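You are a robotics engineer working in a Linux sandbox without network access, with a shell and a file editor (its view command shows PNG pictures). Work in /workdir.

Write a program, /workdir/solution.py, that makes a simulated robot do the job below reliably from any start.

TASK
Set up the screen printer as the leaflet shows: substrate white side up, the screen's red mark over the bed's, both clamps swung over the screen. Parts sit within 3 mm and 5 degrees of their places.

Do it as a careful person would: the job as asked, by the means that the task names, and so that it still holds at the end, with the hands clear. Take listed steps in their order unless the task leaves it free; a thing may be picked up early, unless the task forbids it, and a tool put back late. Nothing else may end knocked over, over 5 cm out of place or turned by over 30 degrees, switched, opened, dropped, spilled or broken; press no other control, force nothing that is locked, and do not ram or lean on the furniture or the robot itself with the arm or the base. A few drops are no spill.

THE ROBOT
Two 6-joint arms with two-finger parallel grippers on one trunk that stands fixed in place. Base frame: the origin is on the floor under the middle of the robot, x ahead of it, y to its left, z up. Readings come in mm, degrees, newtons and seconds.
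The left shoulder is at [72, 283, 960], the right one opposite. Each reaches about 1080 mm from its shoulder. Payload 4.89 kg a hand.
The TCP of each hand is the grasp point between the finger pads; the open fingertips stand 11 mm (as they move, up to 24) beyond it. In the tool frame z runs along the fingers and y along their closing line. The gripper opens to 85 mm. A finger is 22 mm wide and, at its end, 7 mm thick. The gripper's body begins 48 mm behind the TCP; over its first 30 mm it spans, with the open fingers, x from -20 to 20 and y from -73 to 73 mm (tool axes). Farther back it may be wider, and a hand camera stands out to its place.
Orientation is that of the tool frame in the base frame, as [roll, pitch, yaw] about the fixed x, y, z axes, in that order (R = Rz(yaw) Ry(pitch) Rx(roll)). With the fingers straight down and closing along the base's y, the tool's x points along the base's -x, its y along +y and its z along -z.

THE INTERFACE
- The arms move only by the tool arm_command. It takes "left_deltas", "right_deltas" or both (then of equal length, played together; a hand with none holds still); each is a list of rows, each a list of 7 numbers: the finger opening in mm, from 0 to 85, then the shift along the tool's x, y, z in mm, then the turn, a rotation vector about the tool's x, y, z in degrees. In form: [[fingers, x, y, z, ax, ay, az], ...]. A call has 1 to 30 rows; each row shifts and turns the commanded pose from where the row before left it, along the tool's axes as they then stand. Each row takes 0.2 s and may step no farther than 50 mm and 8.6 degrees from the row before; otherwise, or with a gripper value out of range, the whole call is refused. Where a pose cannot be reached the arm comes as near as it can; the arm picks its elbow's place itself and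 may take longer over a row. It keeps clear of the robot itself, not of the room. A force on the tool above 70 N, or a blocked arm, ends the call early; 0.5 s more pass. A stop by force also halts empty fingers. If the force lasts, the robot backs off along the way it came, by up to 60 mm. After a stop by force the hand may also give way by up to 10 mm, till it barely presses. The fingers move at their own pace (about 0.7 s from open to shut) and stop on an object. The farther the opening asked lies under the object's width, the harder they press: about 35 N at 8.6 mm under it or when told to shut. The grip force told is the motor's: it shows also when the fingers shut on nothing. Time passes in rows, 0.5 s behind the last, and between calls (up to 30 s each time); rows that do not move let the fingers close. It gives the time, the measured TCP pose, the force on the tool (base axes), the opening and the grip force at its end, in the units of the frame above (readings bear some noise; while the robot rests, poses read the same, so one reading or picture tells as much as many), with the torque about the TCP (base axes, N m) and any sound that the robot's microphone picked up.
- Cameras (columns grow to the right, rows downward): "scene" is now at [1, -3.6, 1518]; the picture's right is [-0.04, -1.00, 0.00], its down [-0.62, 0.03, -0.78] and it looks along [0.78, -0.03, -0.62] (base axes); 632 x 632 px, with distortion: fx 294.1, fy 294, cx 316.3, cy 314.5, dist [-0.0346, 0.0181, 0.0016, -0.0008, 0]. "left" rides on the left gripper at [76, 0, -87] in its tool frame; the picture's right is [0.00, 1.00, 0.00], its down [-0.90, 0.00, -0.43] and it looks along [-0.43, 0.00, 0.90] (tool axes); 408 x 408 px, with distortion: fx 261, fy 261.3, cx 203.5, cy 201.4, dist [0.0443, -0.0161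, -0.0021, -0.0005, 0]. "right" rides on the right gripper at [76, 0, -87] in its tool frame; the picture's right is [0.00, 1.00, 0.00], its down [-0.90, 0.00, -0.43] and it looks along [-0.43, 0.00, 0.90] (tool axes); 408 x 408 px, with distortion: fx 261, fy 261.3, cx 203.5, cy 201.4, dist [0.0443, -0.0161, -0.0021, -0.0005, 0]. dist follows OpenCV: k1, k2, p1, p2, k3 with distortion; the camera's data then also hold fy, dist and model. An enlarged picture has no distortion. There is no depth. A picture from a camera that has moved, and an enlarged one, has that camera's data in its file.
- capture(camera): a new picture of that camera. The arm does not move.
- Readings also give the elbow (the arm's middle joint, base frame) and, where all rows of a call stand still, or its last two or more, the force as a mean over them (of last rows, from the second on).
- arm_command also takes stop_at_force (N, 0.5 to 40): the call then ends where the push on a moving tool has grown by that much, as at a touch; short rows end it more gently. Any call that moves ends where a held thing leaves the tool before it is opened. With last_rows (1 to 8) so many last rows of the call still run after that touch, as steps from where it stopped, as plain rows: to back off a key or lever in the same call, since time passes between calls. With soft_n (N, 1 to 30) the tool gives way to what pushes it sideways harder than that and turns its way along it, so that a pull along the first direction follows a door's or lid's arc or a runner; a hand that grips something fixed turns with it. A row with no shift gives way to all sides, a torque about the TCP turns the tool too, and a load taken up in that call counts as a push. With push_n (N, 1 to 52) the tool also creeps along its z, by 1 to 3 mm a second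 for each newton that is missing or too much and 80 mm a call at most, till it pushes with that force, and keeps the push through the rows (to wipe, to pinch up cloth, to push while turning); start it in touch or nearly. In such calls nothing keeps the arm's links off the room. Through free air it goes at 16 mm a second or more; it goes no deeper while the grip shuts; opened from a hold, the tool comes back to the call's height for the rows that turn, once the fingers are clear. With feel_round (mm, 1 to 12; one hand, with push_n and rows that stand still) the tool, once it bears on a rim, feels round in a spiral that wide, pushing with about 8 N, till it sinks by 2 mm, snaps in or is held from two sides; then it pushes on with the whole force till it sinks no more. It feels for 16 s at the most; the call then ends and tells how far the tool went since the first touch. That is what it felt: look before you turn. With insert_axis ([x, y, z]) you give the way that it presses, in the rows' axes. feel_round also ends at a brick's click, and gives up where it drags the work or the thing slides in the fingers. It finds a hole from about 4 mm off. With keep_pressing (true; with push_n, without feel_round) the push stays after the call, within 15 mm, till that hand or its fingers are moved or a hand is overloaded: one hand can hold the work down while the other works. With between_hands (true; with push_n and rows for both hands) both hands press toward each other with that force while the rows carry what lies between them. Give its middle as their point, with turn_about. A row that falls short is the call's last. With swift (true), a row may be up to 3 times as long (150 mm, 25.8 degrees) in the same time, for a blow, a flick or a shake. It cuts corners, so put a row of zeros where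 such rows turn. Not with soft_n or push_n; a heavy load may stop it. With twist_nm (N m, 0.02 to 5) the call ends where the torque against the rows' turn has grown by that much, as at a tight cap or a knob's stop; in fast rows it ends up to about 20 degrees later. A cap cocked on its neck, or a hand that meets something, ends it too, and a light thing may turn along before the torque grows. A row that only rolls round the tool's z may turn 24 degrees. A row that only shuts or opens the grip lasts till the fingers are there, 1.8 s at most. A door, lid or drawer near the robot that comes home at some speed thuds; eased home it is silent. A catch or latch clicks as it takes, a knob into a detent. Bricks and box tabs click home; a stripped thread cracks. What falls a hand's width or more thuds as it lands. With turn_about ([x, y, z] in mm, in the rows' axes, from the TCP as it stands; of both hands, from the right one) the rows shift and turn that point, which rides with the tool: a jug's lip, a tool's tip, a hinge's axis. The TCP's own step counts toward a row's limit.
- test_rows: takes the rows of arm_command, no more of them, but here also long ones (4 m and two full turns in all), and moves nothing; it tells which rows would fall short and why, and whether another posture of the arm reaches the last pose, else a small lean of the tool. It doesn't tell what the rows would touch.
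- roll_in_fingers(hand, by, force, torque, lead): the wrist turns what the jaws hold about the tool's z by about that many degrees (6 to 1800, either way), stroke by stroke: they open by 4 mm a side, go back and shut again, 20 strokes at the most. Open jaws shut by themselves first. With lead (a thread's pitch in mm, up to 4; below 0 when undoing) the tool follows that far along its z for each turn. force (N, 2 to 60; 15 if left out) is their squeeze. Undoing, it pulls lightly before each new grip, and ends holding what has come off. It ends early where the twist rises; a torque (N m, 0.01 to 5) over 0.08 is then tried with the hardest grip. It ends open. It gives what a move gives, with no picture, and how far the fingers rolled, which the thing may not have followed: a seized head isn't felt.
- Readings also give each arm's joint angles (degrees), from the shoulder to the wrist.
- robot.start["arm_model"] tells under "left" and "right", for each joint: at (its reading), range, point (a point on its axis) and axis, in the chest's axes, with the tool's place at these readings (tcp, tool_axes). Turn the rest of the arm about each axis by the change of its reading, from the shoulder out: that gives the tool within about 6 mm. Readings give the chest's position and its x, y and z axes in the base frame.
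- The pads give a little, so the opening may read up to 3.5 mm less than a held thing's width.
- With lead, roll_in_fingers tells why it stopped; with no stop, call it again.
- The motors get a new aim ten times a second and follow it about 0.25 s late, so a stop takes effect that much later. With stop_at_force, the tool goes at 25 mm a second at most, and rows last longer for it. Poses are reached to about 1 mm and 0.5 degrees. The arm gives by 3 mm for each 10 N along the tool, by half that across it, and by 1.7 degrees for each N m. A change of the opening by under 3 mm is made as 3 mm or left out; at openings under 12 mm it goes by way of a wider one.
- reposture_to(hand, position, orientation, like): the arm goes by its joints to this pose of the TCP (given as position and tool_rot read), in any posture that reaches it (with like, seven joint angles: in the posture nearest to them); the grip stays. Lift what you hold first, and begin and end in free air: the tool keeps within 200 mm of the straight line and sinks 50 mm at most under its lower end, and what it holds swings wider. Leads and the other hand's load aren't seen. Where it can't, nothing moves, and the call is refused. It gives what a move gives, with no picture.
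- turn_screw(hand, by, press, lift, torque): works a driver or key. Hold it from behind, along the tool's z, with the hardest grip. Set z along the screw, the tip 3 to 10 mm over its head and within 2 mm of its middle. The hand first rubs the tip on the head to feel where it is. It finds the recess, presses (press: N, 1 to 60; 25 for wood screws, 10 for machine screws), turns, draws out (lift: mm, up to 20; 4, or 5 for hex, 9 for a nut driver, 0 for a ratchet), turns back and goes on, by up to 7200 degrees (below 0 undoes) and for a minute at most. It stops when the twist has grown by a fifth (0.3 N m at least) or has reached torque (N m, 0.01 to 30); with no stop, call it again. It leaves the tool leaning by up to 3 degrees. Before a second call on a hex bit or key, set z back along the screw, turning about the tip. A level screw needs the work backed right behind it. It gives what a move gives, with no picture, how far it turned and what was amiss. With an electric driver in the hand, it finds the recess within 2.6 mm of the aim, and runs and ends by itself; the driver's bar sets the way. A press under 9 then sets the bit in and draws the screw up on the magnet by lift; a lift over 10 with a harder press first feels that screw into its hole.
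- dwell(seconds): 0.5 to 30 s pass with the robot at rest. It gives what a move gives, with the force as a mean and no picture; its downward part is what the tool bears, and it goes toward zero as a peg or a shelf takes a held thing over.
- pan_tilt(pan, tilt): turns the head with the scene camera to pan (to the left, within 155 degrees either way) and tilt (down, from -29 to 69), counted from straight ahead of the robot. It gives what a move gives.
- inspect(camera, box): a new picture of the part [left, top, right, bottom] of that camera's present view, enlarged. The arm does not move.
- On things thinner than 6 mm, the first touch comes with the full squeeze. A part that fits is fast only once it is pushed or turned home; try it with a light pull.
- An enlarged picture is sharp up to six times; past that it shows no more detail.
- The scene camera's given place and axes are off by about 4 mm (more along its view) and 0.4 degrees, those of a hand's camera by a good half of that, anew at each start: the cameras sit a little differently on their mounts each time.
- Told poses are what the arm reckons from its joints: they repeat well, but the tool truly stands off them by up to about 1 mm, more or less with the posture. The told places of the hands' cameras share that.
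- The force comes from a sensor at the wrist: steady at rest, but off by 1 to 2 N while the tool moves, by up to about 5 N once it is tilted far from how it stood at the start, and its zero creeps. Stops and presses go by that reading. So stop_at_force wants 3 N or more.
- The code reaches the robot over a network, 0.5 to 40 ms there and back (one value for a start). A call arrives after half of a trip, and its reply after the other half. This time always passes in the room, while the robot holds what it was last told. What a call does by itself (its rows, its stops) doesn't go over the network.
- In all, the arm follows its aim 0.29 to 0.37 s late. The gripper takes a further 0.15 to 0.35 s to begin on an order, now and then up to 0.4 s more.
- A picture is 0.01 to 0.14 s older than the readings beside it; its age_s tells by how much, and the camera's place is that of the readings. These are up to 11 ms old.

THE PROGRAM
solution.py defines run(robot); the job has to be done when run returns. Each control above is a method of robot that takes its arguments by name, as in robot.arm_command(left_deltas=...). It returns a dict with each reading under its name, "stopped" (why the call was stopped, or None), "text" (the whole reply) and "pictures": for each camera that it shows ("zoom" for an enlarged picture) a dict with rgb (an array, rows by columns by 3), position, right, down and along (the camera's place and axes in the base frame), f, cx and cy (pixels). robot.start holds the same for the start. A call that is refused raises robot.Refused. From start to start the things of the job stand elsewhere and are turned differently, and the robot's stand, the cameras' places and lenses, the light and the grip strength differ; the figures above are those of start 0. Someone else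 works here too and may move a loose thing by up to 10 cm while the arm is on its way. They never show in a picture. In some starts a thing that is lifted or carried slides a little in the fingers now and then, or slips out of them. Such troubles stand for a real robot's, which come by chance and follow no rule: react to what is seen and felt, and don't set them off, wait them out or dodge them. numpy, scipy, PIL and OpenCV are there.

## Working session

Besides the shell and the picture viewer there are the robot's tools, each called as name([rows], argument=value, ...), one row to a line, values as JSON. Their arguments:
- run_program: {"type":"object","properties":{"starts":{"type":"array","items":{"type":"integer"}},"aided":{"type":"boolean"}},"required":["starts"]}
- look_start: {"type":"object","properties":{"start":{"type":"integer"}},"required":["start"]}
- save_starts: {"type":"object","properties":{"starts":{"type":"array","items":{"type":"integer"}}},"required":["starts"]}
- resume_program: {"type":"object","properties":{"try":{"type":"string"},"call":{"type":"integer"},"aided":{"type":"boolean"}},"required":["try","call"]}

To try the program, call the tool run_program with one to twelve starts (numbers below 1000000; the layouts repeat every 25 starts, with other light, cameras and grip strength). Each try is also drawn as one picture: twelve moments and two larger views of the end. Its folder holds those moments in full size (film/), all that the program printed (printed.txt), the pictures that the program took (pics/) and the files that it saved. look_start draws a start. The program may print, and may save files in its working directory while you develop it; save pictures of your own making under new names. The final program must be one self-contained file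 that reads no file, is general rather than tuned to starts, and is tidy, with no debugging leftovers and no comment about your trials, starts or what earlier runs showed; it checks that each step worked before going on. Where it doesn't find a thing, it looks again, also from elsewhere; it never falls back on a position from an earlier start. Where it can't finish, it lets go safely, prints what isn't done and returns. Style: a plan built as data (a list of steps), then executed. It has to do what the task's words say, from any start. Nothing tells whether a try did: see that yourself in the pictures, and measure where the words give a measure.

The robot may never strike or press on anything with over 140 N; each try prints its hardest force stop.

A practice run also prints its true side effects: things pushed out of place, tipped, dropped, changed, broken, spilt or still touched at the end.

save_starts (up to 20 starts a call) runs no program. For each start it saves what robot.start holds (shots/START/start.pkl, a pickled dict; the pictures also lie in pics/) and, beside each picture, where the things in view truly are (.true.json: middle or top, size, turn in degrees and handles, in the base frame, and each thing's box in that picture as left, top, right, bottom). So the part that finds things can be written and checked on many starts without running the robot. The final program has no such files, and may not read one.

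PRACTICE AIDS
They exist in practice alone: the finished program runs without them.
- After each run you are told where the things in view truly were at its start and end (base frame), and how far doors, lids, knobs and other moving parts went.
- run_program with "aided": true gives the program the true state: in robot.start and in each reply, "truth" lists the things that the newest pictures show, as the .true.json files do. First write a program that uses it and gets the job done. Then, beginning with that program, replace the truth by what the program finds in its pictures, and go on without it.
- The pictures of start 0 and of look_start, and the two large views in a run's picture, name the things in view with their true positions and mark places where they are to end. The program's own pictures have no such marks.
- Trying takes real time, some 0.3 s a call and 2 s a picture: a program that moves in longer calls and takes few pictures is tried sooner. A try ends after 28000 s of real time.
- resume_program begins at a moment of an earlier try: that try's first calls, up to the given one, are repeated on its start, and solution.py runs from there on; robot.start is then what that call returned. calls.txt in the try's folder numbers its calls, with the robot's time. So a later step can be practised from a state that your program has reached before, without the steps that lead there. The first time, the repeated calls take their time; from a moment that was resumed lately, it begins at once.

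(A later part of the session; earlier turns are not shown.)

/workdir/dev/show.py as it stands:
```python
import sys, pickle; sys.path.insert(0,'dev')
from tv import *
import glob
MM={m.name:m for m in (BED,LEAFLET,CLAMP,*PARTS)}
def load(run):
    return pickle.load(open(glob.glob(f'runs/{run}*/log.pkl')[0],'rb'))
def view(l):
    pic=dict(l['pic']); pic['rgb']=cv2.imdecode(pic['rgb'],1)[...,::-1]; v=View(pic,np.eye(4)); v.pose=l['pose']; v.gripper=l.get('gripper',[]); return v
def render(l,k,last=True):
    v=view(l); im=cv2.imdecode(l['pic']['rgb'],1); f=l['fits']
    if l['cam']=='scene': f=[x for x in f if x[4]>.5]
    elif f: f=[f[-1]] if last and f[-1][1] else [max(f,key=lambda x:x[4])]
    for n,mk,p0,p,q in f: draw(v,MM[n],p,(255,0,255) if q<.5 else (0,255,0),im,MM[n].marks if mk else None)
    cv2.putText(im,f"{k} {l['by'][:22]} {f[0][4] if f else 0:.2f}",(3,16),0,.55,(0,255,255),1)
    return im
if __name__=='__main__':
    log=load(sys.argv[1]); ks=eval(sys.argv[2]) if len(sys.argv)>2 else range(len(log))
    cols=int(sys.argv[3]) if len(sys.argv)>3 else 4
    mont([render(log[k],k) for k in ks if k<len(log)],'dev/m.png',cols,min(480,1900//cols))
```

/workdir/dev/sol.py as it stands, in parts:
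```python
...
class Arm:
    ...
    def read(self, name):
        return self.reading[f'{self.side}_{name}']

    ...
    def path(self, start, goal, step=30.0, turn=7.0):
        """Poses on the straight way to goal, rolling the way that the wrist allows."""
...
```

```bash
cd /workdir && cat dev/src/40_arm.py dev/src/50_bench.py
```

```text
# ---------------------------------------------------------------- the arms

# A hand's frame lies at the TCP, with z up along the gripper and x away from its camera.
TOOL_AXES = np.diag([-1.0, 1.0, -1.0, 1.0])
HAND_SOLIDS = [block(44, 150, 46, 100), post(42, 95, 242), post(62, 180, 300),
               block(42, 42, 78, 120, (-84, 0)), block(30, 44, 90, 142, (48, 0))]
UPPER_ARM, FOREARM, WRIST_LINK, WRIST_OFFSET, WRIST_TO_TCP = 425, 392, 100, 134, 242
WIDE_OPEN, ROWS_PER_CALL = 85.0, 30
MOTOR_STEP = np.array([1, 1, 1, 0.5, 0.5, 0.5])


class Trouble(Exception):
    """Something did not go as planned."""


def hand_pose(position, angles):
    pose = frame(position)
    pose[:3, :3] = Rotation.from_euler('xyz', angles, degrees=True).as_matrix()
    return pose @ TOOL_AXES


def tip_length(opening):
    return np.interp(opening, (16, 28, 42, 55, 70, 85), (24.4, 23.8, 22.2, 20, 16.4, 11))


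def fingers(opening):
    tip = -tip_length(opening)
    return [block(length, width, tip + bottom, tip + top, (0, side * (opening / 2 + middle)))
            for length, width, bottom, top, middle in
            ((22, 7, 0, 10, 3.5), (22, 13, 10, 38, 6.5), (40, 32, 38, 62, 14))
            for side in (-1, 1)]


@lru_cache(maxsize=None)
def tip_skin(opening):
    return skin(fingers(opening)[:2])


@lru_cache(maxsize=None)
def gripper_skin(opening):
    return skin(fingers(opening) + HAND_SOLIDS)


class Arm:
    """One arm with its gripper and camera. All poses are those of the hand's frame."""

    def __init__(self, robot, side):
        self.robot, self.side, self.sign = robot, side, 1 if side == 'left' else -1
        self.reading = robot.start
        self.base = self.reading['chest position'] + np.dot(
            self.reading['arm_model'][side]['point'][0], self.reading['chest axes'])
        self.rest = frame(self.base + (340, 100 * self.sign, 120))
        self.lens = robot.start['pictures'][side]
        self.mount = inverse(self.pose) @ camera_pose(self.lens)
        self.opening = WIDE_OPEN    # as last asked for
        self.bed = None             # the bed, as this arm's own readings place it

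    def read(self, name):
        return self.reading[f'{self.side}_{name}']

    @property
    def pose(self):
        return hand_pose(self.read('position'), self.read('tool_rot'))

    @property
    def parked(self):
        return apart(self.pose, self.rest) < 20

    def holds(self, width):
        return self.opening < width and -4.5 < self.read('opening') - width < 2.5

    def posture(self, poses):
        """Elbow's bend (0: out of reach), wrist's roll, arm's bearing, forearm over the TCP."""
        x, y, z, tcp = np.moveaxis(poses[..., :3, :], -1, 0)
        wrist = tcp + WRIST_TO_TCP * z - self.base
        ahead, aside = wrist[..., 0], wrist[..., 1]
        bearing = np.arctan2(aside, ahead) + self.sign * np.arcsin(
            np.minimum(1.0, WRIST_OFFSET / np.hypot(ahead, aside)))
        out = np.stack([np.cos(bearing), np.sin(bearing), 0 * bearing], -1)
        link = unit(z[..., 2:] * out - dot(z, out)[..., None] * UP)
        joint = wrist - WRIST_LINK * link
        span = dot(joint, out) ** 2 + joint[..., 2] ** 2
        cosine = (span - UPPER_ARM ** 2 - FOREARM ** 2) / (2 * UPPER_ARM * FOREARM)
        bend, roll = np.arccos(np.clip(cosine, -1, 1)), np.arctan2(-dot(link, y), dot(link, x))
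        return *np.degrees([bend, roll, bearing]), (joint + self.base - tcp)[..., 2]

    def strain(self, poses):
        """How awkward poses are for the arm; infinite if they cannot well be reached."""
        bend, roll, _, height = self.posture(poses)
        stretch = np.interp(bend, (13, 24, 45), (30, 8, 0))
        wind = np.interp(abs(roll), (0, 165, 173), (0, 1.6, 18))
        able = (13 < bend) & (bend < 150) & (abs(roll) < 173) & (height > 105)
        return np.where(able, stretch + wind, np.inf)

    def path(self, start, goal, step=30.0, turn=7.0):
        """Poses on the straight way to goal, rolling the way that the wrist allows."""
        ends = []
        for pose in (start, goal):
            _, roll, bearing, _ = self.posture(pose)
            yaw = roll + bearing + wrap(heading(pose) - roll - bearing)
            ends.append(np.r_[pose[:3, 3], change_of(frame(yaw=-yaw) @ pose)[3:], yaw])
        change = ends[1] - ends[0]
        count = max(np.linalg.norm(change[:3]) / step,
                    (np.linalg.norm(change[3:6]) + abs(change[6])) / turn)
        return [frame(x[:3], x[6]) @ nudge((0, 0, 0, *x[3:6]))
                for x in np.linspace(*ends, int(count) + 2)[1:]]

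    def play(self, rows, **options):
        """Plays rows of shift and turn; tells whether they ended at an awaited touch."""
        rows = [[float(value) for value in (self.opening, *row)] for row in rows]
        for first in range(0, len(rows), ROWS_PER_CALL):
            self.reading = self.robot.arm_command(
                **{f'{self.side}_deltas': rows[first:first + ROWS_PER_CALL]}, **options)
            stopped = self.reading['stopped']
            if stopped and ('as was asked' in stopped or 'feel_round' in options):
                return True
            if stopped:
                raise Trouble(stopped)
        return False

    def follow(self, poses, **options):
        tools = [pose @ TOOL_AXES for pose in (self.pose, *poses, poses[-1])]
        return self.play([change_of(inverse(a) @ b) for a, b in zip(tools, tools[1:])], **options)

    def move(self, goal, step=30.0, **options):
        """Goes to the pose nearest to goal that lies whole motor steps from the present one."""
        here, tool = np.r_[self.read('position'), self.read('tool_rot')], goal @ TOOL_AXES
        angles = Rotation.from_matrix(tool[:3, :3]).as_euler('xyz', degrees=True)
        change = np.r_[tool[:3, 3] - here[:3], wrap(angles - here[3:])]
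        there = here + np.round(change / MOTOR_STEP) * MOTOR_STEP
        return self.follow(self.path(self.pose, hand_pose(there[:3], there[3:]), step), **options)

    def feel(self, goal, force=5.0, step=1.5):
        """Moves slowly to goal; tells whether it touched something first."""
        return self.move(goal, step, stop_at_force=force)

    def ease(self, goal):
        """Moves to goal through what should be free air."""
        if self.feel(goal, 8.0, 5.0):
            raise Trouble('the hand met something on its way')

    def settle(self, goal):
        """Comes down onto goal in short steps, each taking up what the last one missed."""
        for height in (4, 2, 0):
            if self.feel(raised(goal, height), 8.0, 3.0):
                return

    def feel_round(self, width):
        """Lets the held thing search for its hole, pressing straight down."""
        down = -(self.pose @ TOOL_AXES)[2, :3]
        self.play([np.zeros(6)] * 2, push_n=8.0, feel_round=width, insert_axis=down.tolist())

    def set_fingers(self, opening):
        self.opening = float(np.clip(opening, 0, WIDE_OPEN))
        self.play([np.zeros(6)] * 2)

    def look(self, point, radius):
        """An enlarged picture from the hand's camera of what lies round a point."""
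        view = zoom(self.robot, self.side, self.lens, self.pose @ self.mount, point, radius)
        view.gripper = [(self.pose, fingers(round(self.read('opening'))))]
        return view


# --------------------------------------------------------------- the bench

WORK_HEIGHT = 750               # where the search for the bed begins
HEAD_TURNS = ((0, 42), (18, 42), (-18, 42), (0, 33), (0, 52))
HANDY = np.array([650, 0])      # where both arms work with ease
HOVER = 105                     # a hand first looks from this far above where it grips
SURE = 0.6                      # from this quality on, a fit counts as a sighting
CELL = 2.0                      # of the map of the table top
PARTS = {NEST: 1, SUBSTRATE: 1, SPACER: 4, SCREEN: 1, SQUEEGEE: 1, POT: 1}


@dataclass(eq=False)
class Thing:
    model: Model
    pose: np.ndarray
    tumbled: bool = False       # whether it may lie otherwise than upright on the table

    @property
    def middle(self):
        return apply(self.pose, self.model.middle)


def bodies(things):
    return [(thing.pose, thing.model.solids) for thing in things]


def clearance(points, things, enough=12.0, headroom=0.0):
    """The gap between points and things, but for what lies `headroom` below all points."""
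    gap, floor = enough, points[:, 2].min() - headroom
    for thing in things:
        local = apply(inverse(thing.pose), points)
        near = (np.linalg.norm(local[:, :2], axis=1) < thing.model.radius + enough) & (
            local[:, 2] < thing.model.height + enough)
        if near.any():
            solids = [s for s in thing.model.solids
                      if thing.tumbled or thing.pose[2, 3] + s[2] + s[5] > floor]
            gap = min(gap, distance(points[near], [(thing.pose, solids)]).min())
    return gap


class Bench:
    """What is known of the table top, and how the arms get about over it."""

    def __init__(self, robot):
        self.robot = robot
        self.arms = [Arm(robot, side) for side in ('left', 'right')]
        self.lens = self.head = None        # the head's camera and its pose
        self.bed = self.table = None
        self.fixed, self.clamps, self.placed, self.loose = [], {}, {}, []
        self.cells = self.map = None        # points of the table top, and their log colours
        self.last_map = {}                  # for each model, the last map that showed all of it
        self.tried = []                     # the grips tried so far: arm and hand

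    def others(self, thing=None):
        things = chain(self.fixed, self.clamps.values(), self.placed.values(), self.loose)
        return [other for other in things if other is not thing]

    # Getting about

    def passable(self, arm, stations, load=(), gap=4.0):
        points = np.vstack([gripper_skin(round(arm.opening)), *load])
        way = [pose for a, b in zip(stations, stations[1:]) for pose in arm.path(a, b, 15, 6)]
        return all(arm.posture(pose)[0] > 8 for pose in way) and all(
            clearance(apply(pose, points), self.others(), gap + 1, gap) > gap for pose in way)

    def travel(self, arm, goal, load=()):
        """Moves by the first clear way; `load` holds the skin of a carried thing."""
        for other in self.arms:
            if other is not arm:
                self.park(other)
        start = arm.pose
        for rise in (0, 40):
            top = max(start[2, 3], goal[2, 3]) + rise
            first, last = (frame((*-80 * unit(pose[:2, 3] - arm.base[:2]), top - pose[2, 3])) @ pose
                           for pose in (start, goal))
            for vias in ([], [first], [last], [first, last]):
                stations = [start, *vias, goal]
                if self.passable(arm, stations, load):
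                    arm.follow([pose for a, b in zip(stations, stations[1:])
                                for pose in arm.path(a, b, 25 if load else 40)])
                    return
        raise Trouble('there is no clear way for the arm')

    def park(self, arm):
        if not arm.parked:
            clear = frame((*-60 * unit(arm.pose[:2, 3] - arm.base[:2]), 60)) @ arm.pose
            arm.follow(arm.path(arm.pose, clear, 40) + arm.path(clear, arm.rest, 45))

    def arm_for(self, point):
        return min(self.arms, key=lambda arm: np.linalg.norm(arm.base - point))

    def viewpoints(self, arm, point, height):
        """Takes the hand to one pose after another from which it points at a spot."""
        bearing = np.degrees(np.arctan2(*(point - arm.base)[1::-1]))
        for roll in (0, 90, -90, 45, -45, 135, -135):
            for lean in range(0, 50, 5):
                stand = frame(point, bearing, lean) @ frame((0, 0, height), roll)
                if arm.strain(stand) < 6 and clearance(
                        apply(stand, gripper_skin(WIDE_OPEN)), self.others()) > 8:
                    arm.opening = WIDE_OPEN
                    self.travel(arm, stand)
                    yield stand
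                    break

    # Finding the printer

    def head_view(self, point, radius):
        for arm in self.arms:
            self.park(arm)
        return zoom(self.robot, 'scene', self.lens, self.head, point, radius)

    def find_printer(self):
        """Finds the bed and the leaflet, and sets all three cameras true against the bed."""
        view, seen = self.find_bed()
        self.stand_printer(view, seen)
        for arm in self.arms:
            self.calibrate(arm)
        left, right = (arm.bed for arm in self.arms)
        bed = left @ nudge(change_of(inverse(left) @ right) / 2)
        matcher, change = Matcher(view, BED, BED.edges, seen), np.zeros(6)
        matcher.match(seen, 1.5)
        for noise in (5, 2, 0.5, 0.5):
            change = solve(lambda x: matcher.misses(bed, view.pose @ nudge(x)), change,
                           (3, 3, 0, 0.5, 0.5, 0.5), noise)
        self.head = view.pose = view.pose @ nudge(change)
        self.stand_printer(view, bed)

    def find_bed(self):
        for pan, tilt in HEAD_TURNS:
            self.robot.pan_tilt(pan=pan, tilt=tilt)
            self.lens = self.robot.capture(camera='scene')['pictures']['scene']
            self.head = camera_pose(self.lens)
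            along, eye = self.head[:3, 2], self.head[:3, 3]
            middle = eye + along * (WORK_HEIGHT - eye[2]) / along[2]
            view = self.head_view(middle, 440)
            for rise in (0, 25, -25):
                for pose, quality in detect(view, BED, middle + rise * UP, (200, 250), 2,
                                            yaws=np.arange(-32, 33, 4.0), loose=10):
                    if quality > 0.42:
                        return view, refit(view, BED, frame(pose[:3, 3], heading(pose)))[0]
        raise Trouble('the printer bed was not found')

    def stand_printer(self, view, bed):
        """Notes the bed and all that goes with it: table, clamps and leaflet."""
        self.bed, self.table = bed, frame(bed[:3, 3] - BED_THICKNESS * UP, heading(bed))
        self.clamps = {side: Thing(CLAMP, bed @ frame((*at, 0))) for side, at in PIVOTS.items()}
        self.cells = apply(self.table, np.mgrid[-330:330:CELL, -420:420:CELL, :1].T[0])
        sightings = detect(view, LEAFLET, apply(self.table, (250, 0, 0)), (125, 250), 3,
                           yaws=np.arange(-30, 31, 1.0))
        self.fixed = [Thing(BED, bed), Thing(TABLE, self.table)] + [
            Thing(LEAFLET, pose @ frame((-7, 0, 0))) for pose, q in sightings[:1] if q > 0.4]

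    def calibrate(self, arm):
        """Finds the hand camera's true seat and the bed together, from three sides and a touch."""
        matchers, middle, clamps = [], self.bed[:3, 3], bodies(self.clamps.values())
        for _ in self.viewpoints(arm, middle, 125):
            view = arm.look(middle, 140)
            pose, quality = best_of(
                fit(view, BED, BED.marks, rough, (4, 4, 4, 1, 1, 1), (3, 2, 1, 0.6), clamps)
                for rise in range(-24, 25, 8)
                for rough, _ in detect(view, BED, middle + rise * UP, (35, 35), 1, clamps,
                                       [heading(self.bed)], loose=4))
            if quality > SURE:
                matchers.append(Matcher(view, BED, BED.marks, pose, clamps))
                matchers[-1].match(pose, 0.6)
            if len(matchers) == 3:
                break
        else:
            raise Trouble(f'the {arm.side} hand camera did not find the bed')

        def adjust(bed, height_spread):
            def misses(x):
                return np.concatenate([m.misses(bed @ nudge(x[6:]), m.view.pose @ nudge(x[:6]))
                                       for m in matchers])
            x, spread = np.zeros(12), (3, 3, 3, .5, .5, .5, 20, 20, height_spread, .1, .1, 3)
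            for noise in (3, 1, 0.3, 0.15, 0.15):
                x = solve(misses, x, spread, noise)
            return nudge(x[:6]), bed @ nudge(x[6:])

        _, bed = adjust(self.bed, 20)
        correction, arm.bed = adjust(raised(bed, self.touch(arm, apply(bed, (-52, 0, 0)))), 0.15)
        arm.mount = arm.mount @ correction

    def touch(self, arm, spot):
        """Touches a level spot with shut fingers; gives how much higher it is than thought."""
        for stand in self.viewpoints(arm, spot, HOVER):
            tips = apply(stand, tip_skin(0))
            lowest = tips[tips[:, 2] < tips[:, 2].min() + 0.1].mean(0)
            down = frame(spot - lowest) @ stand
            arm.opening = 0.0
            arm.move(raised(down, 30), 15.0)
            arm.ease(raised(down, 10))
            felt = arm.feel(raised(down, -8), 4.0)
            error = apply(arm.pose, tip_skin(0))[:, 2].min() - spot[2]
            arm.move(raised(down, HOVER))
            if felt:
                return error
        raise Trouble('the bed was not felt where it was seen')

    # Finding the parts

    def missing(self, model):
        return PARTS[model] - sum(thing.model is model for thing in self.others())

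    def admit(self, model, pose, tumbled=False):
        """Takes a sighting for a loose part, if it lies where one could."""
        x, y, _ = apply(inverse(self.bed), pose[:3, 3])
        core = apply(pose, model.middle + 0.7 * (model.skin - model.middle))
        if self.missing(model) and abs(x) < 330 and abs(y) < 420 and clearance(
                core, self.others()) > -tumbled:
            self.loose.append(Thing(model, pose, tumbled))

    def survey(self):
        """Finds the parts that stand on the table, with the head's camera."""
        middles = [apply(self.table, (10, y, 0)) for y in (165, -165)]
        views = [self.head_view(middle, 240) for middle in middles]
        self.loose = [thing for thing in self.loose if not thing.tumbled and any(
            refit(view, thing.model, thing.pose, bodies(self.others(thing)))[1] > SURE
            for view in views)]
        found = [(quality, model, pose) for model in PARTS if self.missing(model)
                 for view, middle in zip(views, middles)
                 for pose, quality in detect(view, model, middle, (280, 210), 4 * PARTS[model] + 4)]
        for quality, model, pose in sorted(found, key=lambda sighting: -sighting[0]):
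            if quality > SURE:
                self.admit(model, pose)
        whole = self.head_view(self.table[:3, 3], 480)
        self.map = np.log(whole.sample(whole.project(self.cells)) + 12)
        self.last_map.update({model: self.map for model in PARTS if not self.missing(model)})

    def bare(self):
        """Which cells of the map show nothing but table."""
        colours = cv2.medianBlur(self.map, 5)
        near = np.linalg.norm(self.cells - self.table[:3, 3], axis=2) < 220
        change = colours - np.median(colours[near], axis=0)
        shade = change.mean(2)
        return (abs(shade) < 0.5) & (abs(change - shade[..., None]).max(2) < 0.09)

    def free_places(self, thing):
        """Poses on the bare table where a thing can be set down."""
        room = CELL * cv2.distanceTransform(np.pad(np.uint8(self.bare()), 1), cv2.DIST_L2, 3)
        room, spots = room[1:-1:15, 1:-1:15].ravel(), self.cells[::15, ::15].reshape(-1, 3)
        radius = thing.model.radius
        merit = room.clip(max=radius + 35) - 0.08 * np.linalg.norm(spots[:, :2] - HANDY, axis=1)
        best = [spots[i] for i in np.argsort(-merit) if room[i] > 0.6 * radius + 14][:20]
        places = (frame(spot, yaw) for spot in best for yaw in range(0, 360, 30))
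        return [place for place in places if clearance(
            apply(raised(place, 1), thing.model.skin), self.others(thing)) > 10]

    def changes(self, model):
        """Where something has turned up since all parts of a kind were last seen."""
        change = cv2.GaussianBlur(self.map - self.last_map.get(model, self.map), (0, 0), 1.0)
        changed = np.uint8(abs(change - np.median(change, axis=(0, 1))).max(2) > 0.2)
        changed = cv2.morphologyEx(changed, cv2.MORPH_CLOSE, np.ones((5, 5), np.uint8))
        count, labels = cv2.connectedComponents(changed)
        bare = self.bare()
        blobs = [self.cells[(labels == label) & ~bare] for label in range(1, count)]
        blobs = [blob for blob in blobs if len(blob) * CELL ** 2 > model.radius ** 2]
        return [blob.mean(0) for blob in sorted(blobs, key=len, reverse=True)]

    def search(self, model):
        """Looks for missing parts with a hand's camera: where the table changed, then all over."""
        eye = self.head[:3, 3]
        for foot in self.changes(model):
            spot = foot + (eye - foot) * 20 / (eye - foot)[2]
            arm = self.arm_for(spot)
            views = [arm.look(spot, 1.3 * model.radius + 35)
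                     for _ in islice(self.viewpoints(arm, spot, 120), 2)]
            if len(views) == 2:
                pose, quality = find_tumbled(views, model, foot, eye, (0, BED_THICKNESS))
                if quality > TUMBLED_SURE:
                    self.admit(model, pose, tumbled=True)
            if not self.missing(model):
                return
        for y, x in product((250, 85, -85, -250), (-130, 130)):
            spot = apply(self.table, (x, y, 0))
            arm = self.arm_for(spot)
            for _ in islice(self.viewpoints(arm, spot, 200), 1):
                for pose, quality in detect(arm.look(spot, 200), model, spot, (140, 130), 6):
                    if quality > SURE:
                        self.admit(model, pose)
            if not self.missing(model):
                return
```

```bash
cd /workdir && cat dev/src/60_planner.py dev/src/70_handling.py
```

```text
# ------------------------------------------------------- choosing the grip

LEANS = (0, 8, -8, 15, -15, 22, -22, 28, -28, 33, -33, 38, -38, 43, -43)
RIGHTING_LEANS = (36, 28, -54, -62)     # a quarter turn leads from one pair to the other
AWKWARD = 20                            # from this cost on, a way by the table is weighed
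TIP_GAP = 2.5                           # the least room under the fingertips


@dataclass
class Grip:
    cost: float
    width: float
    opening: float              # of the fingers, before and after
    grasp: np.ndarray           # the hand, in the thing's frame
    rest: np.ndarray            # the thing, in the frame of the place where it is set down


@dataclass
class Carry:
    """One arm takes a thing by a grip and brings it to a goal."""
    cost: float
    arm: Arm
    thing: Thing
    grip: Grip
    goal: np.ndarray
    held: np.ndarray = None     # the thing, in the hand's frame


@lru_cache(maxsize=None)
def pinch(width, low, top, lean):
    """A leaning hand with its fingertips at `low` and what bears of its pads over the origin."""
    pad = apply(frame(lean=lean), [(x, 0, z - tip_length(width))
                                   for x in range(-11, 12, 2) for z in range(38)])
    lift = low - pad[:, 2].min()
    return frame((-pad[pad[:, 2] + lift <= top, 0].mean(), 0, lift), lean=lean)


def level_grips(hold, axes, rest):
    """Grips that leave a thing lying as it does; `axes` has its y along the closing line."""
    for lean, shift, room in product(LEANS, (0, 0.5, -0.5, 1, -1), (14, 7)):
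        grasp = axes @ frame((shift * hold.play, 0, 0)) @ pinch(hold.width, hold.low, hold.top, lean)
        cost = hold.cost + 0.25 * abs(lean) + 8 * abs(shift) + (14 - room)
        yield Grip(cost, hold.width, min(hold.width + room, WIDE_OPEN), grasp, rest)


def righting_grips(model, hold, axes, tip):
    """Grips that turn a tipped thing a quarter toward upright, or else only move it."""
    lying = resting(model, axes, tip)
    length, _, height = np.ptp(apply(lying, model.skin), axis=0)
    low = max(TIP_GAP, height - 28)
    for lean, room in product(RIGHTING_LEANS, (14, 7)):
        after = wrap(tip - np.copysign(90, lean))
        if abs(after) < abs(tip):
            rest = resting(model, axes, after)
            hand = rest @ inverse(lying) @ pinch(hold.width, low, height, lean)
            hand = raised(hand, max(0, TIP_GAP - apply(hand, tip_skin(hold.width))[:, 2].min()))
            yield Grip(hold.cost + 14 - room, hold.width, min(hold.width + room, WIDE_OPEN),
                       inverse(rest) @ hand, rest)
    if length < WIDE_OPEN - 4:
        yield from level_grips(Hold(length, low, height, ACROSS, cost=60),
                               inverse(lying) @ frame(yaw=90), lying)


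def grips(thing):
    model = thing.model
    for hold in model.holds:
        for yaw in hold.yaws:
            axes = frame((*hold.at, 0), yaw)
            x, y, z = (thing.pose @ axes)[2, :3]
            tip = 90 * round(np.degrees(np.arctan2(x, z)) / 90)
            if tip == 0 and abs(y) < 0.6:
                yield from level_grips(hold, axes, frame())
            elif abs(y) < (0.6 if model.symmetry else 0.1):
                yield from righting_grips(model, hold, axes, tip)


def cramp(hand, grip, things):
    """How cramped it is to grip or let go at a pose; infinite if too much so."""
    points = np.vstack([gripper_skin(grip.opening), tip_skin(grip.width)])
    gap = clearance(apply(hand, points), things)
    return 0.12 * (12 - gap) ** 2 if gap > 1.5 else np.inf


def effort(arm, hands):
    return np.maximum(arm.strain(hands), arm.strain(raised(hands, HOVER)))


def plan_carry(bench, thing, places, allowed=lambda arm, grip: True):
    """The easiest way for one arm to bring a thing to one of the places, or None."""
    things, known, best, least = bench.others(thing), {}, None, np.inf

    def cramped(hand, grip):
        key = (*hand.round(2).flat, grip.opening)
        if key not in known:
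            known[key] = cramp(hand, grip, things)
        return known[key]

    for grip, arm in product(sorted(grips(thing), key=lambda grip: grip.cost), bench.arms):
        if grip.cost >= least or not places:
            break
        start, goals = thing.pose @ grip.grasp, np.array(places) @ grip.rest
        repeats = sum(other is arm and apart(hand, start) < 12 and twist(hand, start) < 35
                      for other, hand in bench.tried)
        ends = effort(arm, goals @ grip.grasp)
        cost = grip.cost + effort(arm, start) + 15 * repeats
        if cost + ends.min() < least and allowed(arm, grip):
            cost += cramped(start, grip)
            for k in np.argsort(ends):
                if cost + ends[k] >= least:
                    break
                total = cost + ends[k] + cramped(goals[k] @ grip.grasp, grip)
                if total < least:
                    best, least = Carry(total, arm, thing, grip, goals[k]), total
    return best


def cheapest(carries):
    return min(filter(None, carries), key=lambda carry: carry.cost, default=None)


def plan_move(bench, parts, places):
    """The next carry for one of the parts, and whether it leads to a place or just to the table."""
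    tumbled = [part for part in parts if part.tumbled]
    direct = None if tumbled else cheapest(plan_carry(bench, part, places) for part in parts)
    if direct and direct.cost < AWKWARD:
        return direct, True
    detour = cheapest(plan_carry(bench, part, bench.free_places(part)) for part in tumbled or parts)
    if direct and detour:
        onward = plan_carry(bench, Thing(detour.thing.model, detour.goal), places)
        if onward and detour.cost + onward.cost + AWKWARD / 2 < direct.cost:
            return detour, False
    if not (direct or detour):
        raise Trouble(f'the {parts[0].model.name} cannot be gripped where it lies')
    return direct or detour, direct is not None


# ---------------------------------------------------------- handling things

SQUEEZE = 9.0                   # the fingers are told to shut this much under a thing's width
LIKELY = 0.42                   # the least quality of a close look at a thing that is expected
TUMBLED_SURE = 0.45
SLIDE_DOUBT = (0.04, 0, 0.01, 0, 0.01, 0)   # the quality that a slide must gain, by mm and degree
CARRY_HEIGHT = 55               # over the table: clear of any loose part


def sight(bench, arm, thing, pose):
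    """Looks for a thing near a pose with the hand's camera; notes where it is, if it is seen."""
    model, others = thing.model, bodies(bench.others(thing))
    view = arm.look(apply(pose, model.middle), model.radius + 22)
    if thing.tumbled:
        pose, quality = climb([view], model, np.array([pose] * 20), (1, 1, 0, 0, 0, 0), 1.0)
    else:
        yaws = heading(pose) + np.arange(-model.symmetry / 2, model.symmetry / 2 + 1, 3)
        spread = (2, 2, 0.5, 0.3, 0.3, 2 if model.symmetry else 0)
        rough, first = best_of([refit(view, model, pose, others)] + detect(
            view, model, pose[:3, 3], (model.leeway, model.leeway), 3, others, yaws))
        pose, second = fit(view, model, model.marks, rough, spread, (1.5, 0.8, 0.5), others)
        quality = np.sqrt(first * second)
    if quality > LIKELY:
        thing.pose = pose
    return quality > LIKELY


def take_hold(bench, carry):
    """Comes down on a thing, looking twice on the way, and shuts the fingers on it."""
    arm, thing, grip = carry.arm, carry.thing, carry.grip

    def aim():
        expected = thing.pose
        if not sight(bench, arm, thing, expected) or twist(thing.pose, expected) > 15:
            raise Trouble(f'the {thing.model.name} is not where it was')
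        hand = thing.pose @ grip.grasp
        if arm.strain(hand) + cramp(hand, grip, bench.others(thing)) == np.inf:
            raise Trouble(f'the fingers have no room at the {thing.model.name}')
        return hand

    hand = thing.pose @ grip.grasp
    bench.tried.append((arm, hand))
    above = 12 + (apply(thing.pose, thing.model.skin)[:, 2].max()
                  - apply(hand, tip_skin(grip.width))[:, 2].min())
    arm.opening = grip.opening
    bench.travel(arm, raised(hand, HOVER))
    arm.ease(drawn_back(aim(), above))
    hand = aim()
    arm.ease(drawn_back(hand, above - 6))
    if arm.feel(drawn_back(hand, 2), 5.0, 3.0) or arm.feel(hand):
        raise Trouble(f'the fingers met something at the {thing.model.name}')
    arm.set_fingers(grip.width - SQUEEZE)
    carry.held = inverse(arm.pose) @ thing.pose
    if not arm.holds(grip.width):
        raise Trouble(f'the fingers did not close on the {thing.model.name}')


def measure_grip(carry):
    """Looks how the thing lies in the hand now; it may have slid or swung between the pads."""
    arm, model = carry.arm, carry.thing.model
    before = arm.pose @ carry.held
    view = arm.look(apply(before, model.middle), model.radius + 16)
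    edges = model.marks + [flanks(model, apply(inverse(before), view.pose[:3, 3]))]
    pads = frame(apply(arm.pose, (0, 0, 5 - tip_length(carry.grip.width))), heading(arm.pose))

    def fitted(slide, spread):
        start = pads @ nudge(slide) @ inverse(pads) @ before
        pose, quality = fit(view, model, edges, start, spread, (2, 1, 0.6, 0.5), axes=pads)
        slide = change_of(inverse(pads) @ pose @ inverse(before) @ pads)
        return pose, quality - abs(slide) @ SLIDE_DOUBT

    pose, quality = fitted(np.zeros(6), (0.4, 1, 0.7, 1, 0.7, 1))
    if quality < 0.88:
        slid, better = best_of(
            fitted((x, 0, z, 0, swing, 0), (1, 1, 3, 1, 4, 1))
            for x, z, swing in product((0, 3, -3), (0, -2.5, -5, -7.5, -10), (0, 6, -6, 12, -12)))
        if better > quality + 0.1:
            pose, quality = slid, better
    if quality < LIKELY:
        raise Trouble(f'the {model.name} is not seen in the fingers')
    carry.held = inverse(arm.pose) @ pose


def bring(bench, carry, height):
    """Carries the held thing, no higher than it needs to be, to `height` above its goal."""
    arm, thing = carry.arm, carry.thing
    load, hand = [apply(carry.held, thing.model.skin)], carry.goal @ inverse(carry.held)
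    level = max(bench.table[2, 3] + CARRY_HEIGHT, carry.goal[2, 3] + height)
    for level in level + np.arange(0, 70, 10):
        first, last = (raised(pose, max(15, level - apply(pose, load[0])[:, 2].min()))
                       for pose in (arm.pose, hand))
        if bench.passable(arm, [first, last], load, gap=11.0):
            break
    arm.move(first, 12.0)
    bench.travel(arm, last, load)
    if last[2, 3] - hand[2, 3] > height + 1:
        arm.ease(raised(hand, height))


def set_down(bench, carry):
    """Stands the held thing on the table, by feel."""
    bring(bench, carry, 15)
    carry.arm.feel(raised(carry.goal @ inverse(carry.held), -5), 4.0)


def seat(bench, carry, depth):
    """Lowers the held thing by feel into a place `depth` deep."""
    arm, name = carry.arm, carry.thing.model.name
    bring(bench, carry, depth + 16)
    slack = max(1.8, depth - 20)
    for attempt in range(4):
        measure_grip(carry)
        hand = carry.goal @ inverse(carry.held)
        if arm.strain(hand) + cramp(hand, carry.grip, bench.others()) == np.inf:
            raise Trouble(f'the {name} has shifted too far in the fingers')
        arm.settle(raised(hand, depth + 2))
        arm.feel(raised(hand, -2))
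        if arm.pose[2, 3] - hand[2, 3] > slack:
            arm.feel_round(2.5 + attempt)
        if arm.pose[2, 3] - hand[2, 3] <= slack:
            return
        arm.move(raised(hand, depth + 12), 5.0)
    raise Trouble(f'the {name} does not go in')


def let_go(arm, opening):
    arm.set_fingers(opening)
    arm.move(drawn_back(arm.pose, 25), 6.0)
    arm.move(raised(arm.pose, HOVER - 25))


def transfer(bench, carry, depth=None):
    """Moves a loose part into a place `depth` deep, or onto the table; else it puts it back."""
    arm, thing = carry.arm, carry.thing
    take_hold(bench, carry)
    bench.loose.remove(thing)
    try:
        if depth is None:
            set_down(bench, carry)
        else:
            seat(bench, carry, depth)
    except Trouble:
        if arm.holds(carry.grip.width):
            carry.goal = thing.pose
            set_down(bench, carry)
            let_go(arm, carry.grip.opening)
        raise
    let_go(arm, carry.grip.opening)


def withdraw(bench):
    """Parks both arms; whatever one still holds is first lowered onto what is below."""
    for arm in bench.arms:
        if not arm.parked:
            if arm.read('opening') > arm.opening + 3:
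                arm.feel(raised(arm.pose, WORK_HEIGHT - 20 - arm.pose[2, 3]), 4.0, 3.0)
            arm.set_fingers(arm.read('opening') + 8)
            arm.move(raised(arm.pose, max(0, WORK_HEIGHT + 140 - arm.pose[2, 3])), 12.0)
            bench.park(arm)
```

```bash
cd /workdir && cat dev/src/80_job.py dev/h.py dev/drop.py dev/tr.sh
```

```text
# ----------------------------------------------------------------- the job
# A step's `attempt` makes one move toward its end, and tells whether that is reached.

def sits_at(bench, thing, place):
    """Whether a hand's camera shows a thing at a place on the bed, from one side or another."""
    spot = apply(bench.bed @ place, thing.model.middle)
    here = [arm for arm in bench.arms if not arm.parked]
    arm = here[0] if here else bench.arm_for(spot)
    goal = arm.bed @ place
    return any(sight(bench, arm, thing, goal) and apart(thing.pose, goal) < 2
               and twist(thing.pose, goal) < 3
               for _ in chain(here, islice(bench.viewpoints(arm, spot, 120), 2)))


@dataclass
class Find:
    """Finds the printer."""
    what: str

    def attempt(self, bench):
        bench.find_printer()
        return True


@dataclass(eq=False)
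class Put:
    """Puts a part in its place on the bed, lowering it `depth` into or onto what holds it."""
    what: str
    model: Model
    place: np.ndarray
    depth: float

    def attempt(self, bench):
        bench.placed.pop(self, None)
        bench.survey()
        if bench.missing(self.model):
            if self.confirm(bench):
                return True
            bench.search(self.model)
        parts = [thing for thing in bench.loose if thing.model is self.model]
        if not parts:
            raise Trouble(f'no {self.model.name} is to be seen')
        turns = np.arange(0, 360, self.model.symmetry or 15)
        places = [bench.bed @ self.place @ frame(yaw=yaw) for yaw in turns]
        carry, direct = plan_move(bench, parts, places)
        if not direct:
            transfer(bench, carry)
            return False
        carry.goal = carry.arm.bed @ inverse(bench.bed) @ carry.goal
        transfer(bench, carry, self.depth)
        if not self.confirm(bench):
            raise Trouble(f'the {self.model.name} does not sit right')
        return True

    def confirm(self, bench):
        part = Thing(self.model, bench.bed @ self.place)
        if sits_at(bench, part, self.place):
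            bench.placed[self] = part
        return self in bench.placed


@dataclass
class Swing:
    """Turns a clamp about its pivot to an angle."""
    what: str
    side: str
    angle: float

    def attempt(self, bench):
        clamp, pivot = bench.clamps[self.side], frame((*PIVOTS[self.side], 0))

        def arc(bed):
            """The moves about the pivot that take the clamp from where it is to its angle."""
            turn = wrap(heading(bed) + self.angle - heading(clamp.pose))
            return np.array([bed @ pivot @ frame(yaw=yaw) @ inverse(bed @ pivot)
                             for yaw in np.linspace(0, turn, 2 + int(abs(turn) / 3.5))])

        def follows(arm, grip):
            hands = way @ clamp.pose @ grip.grasp
            rolls = arm.posture(hands)[1]
            return arm.strain(hands).max() < np.inf and abs(np.diff(rolls)).max() < 20

        way = arc(bench.bed)
        carry = plan_carry(bench, clamp, [way[-1] @ clamp.pose], follows)
        if carry is None:
            raise Trouble('the clamp is out of reach')
        arm = carry.arm
        take_hold(bench, carry)
        arm.follow(list(arc(arm.bed)[1:] @ arm.pose))
        clamp.pose = arm.pose @ carry.held
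        let_go(arm, carry.grip.opening)
        if not sits_at(bench, clamp, pivot @ frame(yaw=self.angle)):
            raise Trouble('the clamp is not all the way over')
        return True


PLAN = [
    Find('printer found'),
    Put("nest in the bed's frame", NEST, frame(yaw=90), depth=3),
    Put('substrate in the nest', SUBSTRATE, frame((0, 0, 10)), depth=3),
    *(Put(f'spacer on pin {number}', SPACER, frame((*pin, 0)), depth=35)
      for number, pin in enumerate(PINS, 1)),
    Put('screen on the pins', SCREEN, frame((0, 0, 22)), depth=13),
    Swing('left clamp over the screen', 'left', 90),
    Swing('right clamp over the screen', 'right', -90),
    Put('squeegee in its slot', SQUEEGEE, frame((*SLOT, 0), 90), depth=6),
    Put('paste pot in its ring', POT, frame((*RING, 0)), depth=6),
]
ATTEMPTS = 8


def carry_out(step, bench):
    """Tries a step until it is done, withdrawing the arms after any trouble."""
    for _ in range(ATTEMPTS):
        try:
            if step.attempt(bench):
                return True
        except (Trouble, bench.robot.Refused) as trouble:
            print(f'{step.what}: {trouble}')
            withdraw(bench)
    return False


def run(robot):
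    bench, left = Bench(robot), list(PLAN)
    try:
        while left and carry_out(left[0], bench):
            print('done:', left.pop(0).what)
        withdraw(bench)
    except (Trouble, robot.Refused) as trouble:
        print('the arms could not be withdrawn:', trouble)
    for step in left:
        print('NOT done:', step.what)
# ---- dev harness (never part of the final program)
import pickle, time, traceback, sys as _sys
np.set_printoptions(precision=2, suppress=True, linewidth=220)
_LOG = []; _OUT = open('trace.txt', 'w'); _T0 = time.process_time(); _CLOCK = [0]; _TRUTH = {}
def _tr(*a):
    _OUT.write(f'[{_CLOCK[0]:.0f}s {time.process_time()-_T0:.0f}c] ' + ' '.join(str(x) for x in a) + '\n'); _OUT.flush()
_print = print
def print(*a):
    _tr('PRINT', *a)
    if not str(a[0]).startswith('done'): _print(*a)
def _p(P): return np.r_[P[:3, 3], change_of(frame(yaw=-heading(P)) @ P)[3:5], heading(P)]
class _Robot:
    def __init__(s, r): s._r = r; s.start = r.start; s.Refused = r.Refused; s.n = 0
    def __getattr__(s, name):
        def call(**kw):
            r = getattr(s._r, name)(**kw); s.n += 1
            if 'clock' in r: _CLOCK[0] = r['clock']
            if r.get('truth'): _TRUTH['now'] = r['truth']
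            if name == 'inspect':
                _LOG.append(dict(n=s.n, cam=kw['camera'], pic={k: (cv2.imencode('.jpg', v[..., ::-1], [1, 96])[1] if k == 'rgb' else v) for k, v in r['pictures']['zoom'].items()}, truth=r.get('truth'), fits=[], by=_sys._getframe(2).f_code.co_name + '<' + _sys._getframe(3).f_code.co_name))
                _tr('  pic', len(_LOG) - 1, 'call', s.n, kw['camera'], _LOG[-1]['by'])
            elif name == 'arm_command':
                h = 'left' if 'left_deltas' in kw else 'right'
                _tr('   cmd', s.n, h[0], len(kw[h + '_deltas']), {k: v for k, v in kw.items() if 'deltas' not in k} or '', r[h + '_position'], r[h + '_tool_rot'], 'F', r[h + '_wrist_force'], 'op', r[h + '_opening'], r[h + '_gripper_force'], (r['stopped'] or '').split('; the commanded')[0].replace('the force on the tool changed by as much as was asked', 'TOUCH'), [l for l in r['text'].split('\n') if not l.startswith(('left', 'right', 'chest', 'head', 'clock', 'stopped'))] or '')
            return r
        return call
_fit = fit
def fit(view, model, edges, pose, spread, reaches, bodies=(), axes=None):
    P, q = _fit(view, model, edges, pose, spread, reaches, bodies, axes)
    if _LOG and hasattr(view, 'k'):
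        _LOG[view.k]['fits'].append((model.name, edges is model.marks, pose, P, q)); _LOG[view.k]['pose'] = view.pose; _LOG[view.k]['gripper'] = view.gripper
        if _sys._getframe(1).f_code.co_name not in ('refit', 'calibrate', '<listcomp>', '<genexpr>', 'fitted'): _tr('    fit', model.name, 'q %.2f' % q, _p(P), 'moved', change_of(inverse(pose) @ P))
    return P, q
_zoom = zoom
def zoom(*a):
    v = _zoom(*a); v.k = len(_LOG) - 1; _LOG[-1]['pose'] = v.pose; return v
def _wrap(owner, name, after):
    f = getattr(owner, name) if owner else globals()[name]
    def g(*a, **k):
        r = f(*a, **k); after(r, *a); return r
    setattr(owner, name, g) if owner else globals().__setitem__(name, g)
_wrap(Bench, 'calibrate', lambda r, b, arm: _tr('CAL', arm.side, change_of(arm.mount), 'bed', _p(arm.bed)))
_wrap(Bench, 'touch', lambda r, b, arm, spot: _tr('touch', r))
_wrap(Bench, 'survey', lambda r, b, *a: _tr('SURVEY', [(t.model.name[-6:], *[int(round(x)) for x in _p(t.pose)[[0, 1, 2, 5]]]) for t in b.loose]))
_wrap(Arm, 'settle', lambda r, arm, goal: _tr('  settled', np.r_[arm.pose[:3, 3] - goal[:3, 3], change_of(arm.pose @ inverse(goal))[3:]]))
_wrap(None, 'seat', lambda r, b, c, d: _tr('SEATED', c.thing.model.name))
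_take = take_hold
def take_hold(bench, c):
    _tr('TAKE', c.thing.model.name, c.arm.side, 'w', c.grip.width, c.grip.opening, 'cost %.1f' % c.cost, 'TUMBLED' * c.thing.tumbled, 'from', _p(c.thing.pose @ c.grip.grasp), 'to', _p(c.goal @ c.grip.grasp)); return _take(bench, c)
_wrap(None, 'measure_grip', lambda r, c: _tr('  held', change_of(c.held @ c.grip.grasp)))
_wrap(Bench, 'changes', lambda r, b, m: (_tr('CHANGES', m.name, np.array(r)), _LOG[-1].update(map=b.map.astype('f2'), last=b.last_map.get(m, b.map).astype('f2'), table=b.table)))
def _tum(r, views, m, foot, eye, *a):
    _tr('TUMBLED', m.name, 'q %.2f' % r[1], apply(r[0], m.middle), 'up', r[0][2, :3], 'pics', [v.k for v in views]); _LOG[-1]['tum'] = (m.name, [v.k for v in views], foot, eye, r, [(t.model.name, t.pose) for t in _B[0].others()])
_wrap(None, 'find_tumbled', _tum)
_B = []
_wrap(Bench, '__init__', lambda r, b, *a: _B.append(b))
_wrap(None, 'sight', lambda r, b, arm, t, p: _tr('  sight', t.model.name, r))
_wrap(None, 'climb', lambda r, views, m, *a: (_tr('    climb q %.2f' % r[1], _p(r[0])), [_LOG[v.k].update(climb=(m.name, r)) for v in views]))
_run = run
def run(robot):
    try: _run(_Robot(robot))
    except Exception: _print(traceback.format_exc()[-900:]); _tr(traceback.format_exc())
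    finally:
        _print(f'sim {_CLOCK[0]:.0f}s cpu {time.process_time()-_T0:.0f}s pics {len(_LOG)}'); pickle.dump(_LOG, open('log.pkl', 'wb'))
# ---- practice only: lets parts fall on the way, to test the recovery
_DP = 0.5; _DM = None
_DR = {'rows': None, 'done': set(), 'rng': None}
_seat0 = seat
def seat(bench, carry, depth):
    if _DR['rng'] is None: _DR['rng'] = np.random.default_rng(int(bench.robot.start['pictures']['scene']['rgb'].sum()))
    key = len(bench.placed)
    if key not in _DR['done']:
        _DR['done'].add(key)
        if _DR['rng'].random() < _DP and (_DM is None or carry.thing.model.name in _DM):
            _DR['rows'] = int(3 + _DR['rng'].random() * (4 + apart(carry.goal, carry.thing.pose) / 25))
    try: return _seat0(bench, carry, depth)
    finally: _DR['rows'] = None
_play0 = Arm.play
def _play(arm, rows, **o):
    n = _DR['rows']
    if n is None or o: return _play0(arm, rows, **o)
    if n >= len(rows): _DR['rows'] -= len(rows); return _play0(arm, rows, **o)
    _DR['rows'] = None; keep = arm.opening; k = max(0, n - 2)
    rr = [[keep if i < k else min(85.0, keep + 15), *map(float, r)] for i, r in enumerate(list(rows[:n + 1]))]
    arm.reading = arm.robot.arm_command(**{arm.side + '_deltas': rr[:30]})
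    _play0(arm, [np.zeros(6)] * 2); _tr('DROPPED at', _p(arm.pose))
    raise Trouble('(test drop)')
Arm.play = _play
#!/bin/bash
grep -E "TAKE|PRINT|CHANGES|TUMBLED|DROPPED|climb|held \[" runs/$1/trace.txt | grep -v "NOT done" | sed -E 's/ +/ /g; s/; the commanded pose.*//; s/(climb q [0-9.]+).*/\1/; s/([0-9]{2,})\.[0-9]{0,2}/\1/g; s/ PRINT//; s/ -?0\. / 0 /g' | cut -c1-150
```

```bash
cd /workdir && cat dev/t9.py dev/tum.py dev/ed.py && ls runs | tail -20
```

```text
from show import *
SUBSTRATE.paint=Paint(rectangle(40.5,40.5,8,ANY).points,BLUE,-9)
R={}
for f in sorted(glob.glob(f'runs/{sys.argv[1]}/log.pkl')):
    log=pickle.load(open(f,'rb')); tr=open(f.replace('log.pkl','trace.txt')).read().split('\n'); state='take'
    for line in tr:
        if 'SURVEY' in line: state='empty'
        if ' TAKE ' in line: state='take'
        if 'SEATED' in line: state='seated'
        if '  pic ' in line: k=int(line.split('pic ')[1].split()[0])
        if '  sight ' in line and log[k]['fits']:
            F=log[k]['fits']; n,_,_,p,q2=F[-1]; m=MM[n]; v=view(log[k])
            q1=max(x[4]*painted(v,m,x[3]) for x in F[:-1]); 
            pv=np.percentile(np.log(v.sample(v.project(apply(p,m.paint.points))[None])[0]+12)@m.paint.tone,75) if m.paint else 0
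            R.setdefault((n,state),[]).append((np.sqrt(q1*q2),pv))
        if 'SURVEY' in line and "'strate'" in line:
            for l in log[k-2:k]:
                for n,_,_,p,q in l['fits']:
                    if n=='substrate' and q>.6:
                        v=view(l); R.setdefault((n,'head'),[]).append((q,np.percentile(np.log(v.sample(v.project(apply(p,SUBSTRATE.paint.points))[None])[0]+12)@BLUE,75)))
np.set_printoptions(precision=2)
for key in sorted(R):
    a=np.array(R[key]); q=np.sort(a[:,0]); print(key,len(a),'q',q[::-1][:6] if key[1]=='empty' else q[:8],'paint',np.sort(a[:,1])[::-1][:3] if key[1]=='empty' else np.sort(a[a[:,0]>.42,1])[:4])
from show import *
def drawr(v,m,p,im=None,col=(0,255,0)):
    if im is None: im=v.rgb[...,::-1].clip(0,255).astype('u1').copy()
    pts,ways,a,b,sh=ridges(m); eye=apply(inverse(p),v.pose[:3,3]); A,B=dot(eye-pts,a)>0,dot(eye-pts,b)>0
    for u in v.project(apply(p,pts[np.where(sh,A|B,A^B)])): cv2.circle(im,tuple(np.round(u.clip(-2000,2000)*8).astype(int)),6,col,-1,cv2.LINE_AA,3)
    return im
def cases(pat):
    for f in sorted(glob.glob(f'runs/{pat}/log.pkl')):
        log=pickle.load(open(f,'rb')); last=None
        for l in log:
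            if 'tum' in l:
                n,ks,foot,eye,r,others=l['tum'][:6]
                if last is not None and last[0]==n and np.linalg.norm(last[1]-foot)<3: continue
                last=(n,foot); yield f.split('/')[1],log,MM[n],ks,foot,eye,r,others
if __name__=='__main__':
    ims=[]
    for run,log,m,ks,foot,eye,r,others in cases(sys.argv[1]):
        for k in ks[:2]:
            im=drawr(view(log[k]),m,r[0]); cv2.putText(im,f'{run[-7:]} {k} {m.name[-6:]} {r[1]:.2f} z{apply(r[0],m.middle)[2]:.0f}',(3,16),0,.55,(0,255,255),1); ims.append(im)
    a=int(sys.argv[2]) if len(sys.argv)>2 else 0
    print(len(ims)); mont(ims[a:a+30],'dev/m.png',6,320)
def sub(f,a,b):
    f='/workdir/dev/'+f if '/' not in f or f.startswith('src') else f
    s=open(f).read(); assert s.count(a)==1,(f,a,s.count(a)); open(f,'w').write(s.replace(a,b))
013_start7
013_start8
013_start9
014_start10
014_start11
014_start3
014_start4
014_start7
015_start0
015_start1
015_start11
015_start2
015_start4
015_start7
016_start25
016_start26
016_start27
016_start28
016_start30
016_start31
```

```bash
cd /workdir && cat dev/show.py && (cd dev && python3 - <<'E'
import os; os.chdir('/workdir')
import sys; sys.path.insert(0,'dev'); sys.argv=['x','01[3456]*']
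exec(open('dev/t9.py').read())
E
)
```

```text
import sys, pickle; sys.path.insert(0,'dev')
from tv import *
import glob
MM={m.name:m for m in (BED,LEAFLET,CLAMP,*PARTS)}
def load(run):
    return pickle.load(open(glob.glob(f'runs/{run}*/log.pkl')[0],'rb'))
def view(l):
    pic=dict(l['pic']); pic['rgb']=cv2.imdecode(pic['rgb'],1)[...,::-1]; v=View(pic,np.eye(4)); v.pose=l['pose']; v.gripper=l.get('gripper',[]); return v
def render(l,k,last=True):
    v=view(l); im=cv2.imdecode(l['pic']['rgb'],1); f=l['fits']
    if l['cam']=='scene': f=[x for x in f if x[4]>.5]
    elif f: f=[f[-1]] if last and f[-1][1] else [max(f,key=lambda x:x[4])]
    for n,mk,p0,p,q in f: draw(v,MM[n],p,(255,0,255) if q<.5 else (0,255,0),im,MM[n].marks if mk else None)
    cv2.putText(im,f"{k} {l['by'][:22]} {f[0][4] if f else 0:.2f}",(3,16),0,.55,(0,255,255),1)
    return im
if __name__=='__main__':
    log=load(sys.argv[1]); ks=eval(sys.argv[2]) if len(sys.argv)>2 else range(len(log))
    cols=int(sys.argv[3]) if len(sys.argv)>3 else 4
    mont([render(log[k],k) for k in ks if k<len(log)],'dev/m.png',cols,min(480,1900//cols))
('paste pot', 'empty') 4 q [0. 0. 0. 0.] paint [0.13 0.13 0.13]
('paste pot', 'seated') 12 q [0.97 0.97 0.98 0.99 0.99 0.99 1.   1.  ] paint [0.61 0.64 0.65 0.7 ]
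('paste pot', 'take') 30 q [0.34 0.95 0.98 0.98 0.98 0.99 0.99 0.99] paint [0.43 0.5  0.52 0.56]
('screen', 'empty') 2 q [0.15 0.14] paint [0. 0.]
('screen', 'seated') 13 q [0.99 0.99 1.   1.   1.   1.   1.   1.  ] paint [0. 0. 0. 0.]
('screen', 'take') 32 q [0.92 0.94 0.95 0.96 0.96 0.97 0.97 0.98] paint [0. 0. 0. 0.]
('spacer', 'empty') 62 q [0. 0. 0. 0. 0. 0.] paint [-0.07 -0.07 -0.08]
('spacer', 'seated') 69 q [0. 0. 0. 0. 0. 0. 0. 0.] paint [0.61 0.62 0.62 0.63]
('spacer', 'take') 147 q [0.   0.81 0.83 0.84 0.85 0.85 0.85 0.87] paint [0.76 0.77 0.79 0.8 ]
('squeegee', 'empty') 32 q [0. 0. 0. 0. 0. 0.] paint [0.13 0.13 0.12]
('squeegee', 'seated') 12 q [0.97 0.98 0.98 0.98 0.98 0.99 0.99 0.99] paint [0.51 0.53 0.54 0.55]
('squeegee', 'take') 48 q [0.88 0.89 0.9  0.91 0.91 0.91 0.92 0.93] paint [0.31 0.51 0.55 0.55]
('substrate', 'empty') 6 q [0.5  0.49 0.48 0.47 0.44 0.42] paint [0.19 0.19 0.18]
('substrate', 'head') 58 q [0.61 0.61 0.62 0.66 0.67 0.76 0.77 0.77] paint [-0.01 -0.01  0.    0.24]
('substrate', 'seated') 15 q [0.95 0.95 0.95 0.95 0.95 0.95 0.95 0.95] paint [0.76 0.8  0.82 0.84]
('substrate', 'take') 42 q [0.85 0.88 0.95 0.95 0.95 0.95 0.95 0.96] paint [0.74 0.74 0.77 0.78]
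('swing clamp', 'take') 84 q [0.79 0.83 0.87 0.87 0.9  0.9  0.92 0.95] paint [0. 0. 0. 0.]
('vacuum nest', 'empty') 2 q [0.27 0.23] paint [0. 0.]
('vacuum nest', 'seated') 16 q [0.86 0.87 0.9  0.91 0.91 0.91 0.91 0.91] paint [0. 0. 0. 0.]
('vacuum nest', 'take') 45 q [0.   0.86 0.87 0.88 0.88 0.89 0.89 0.91] paint [0. 0. 0. 0.]
```

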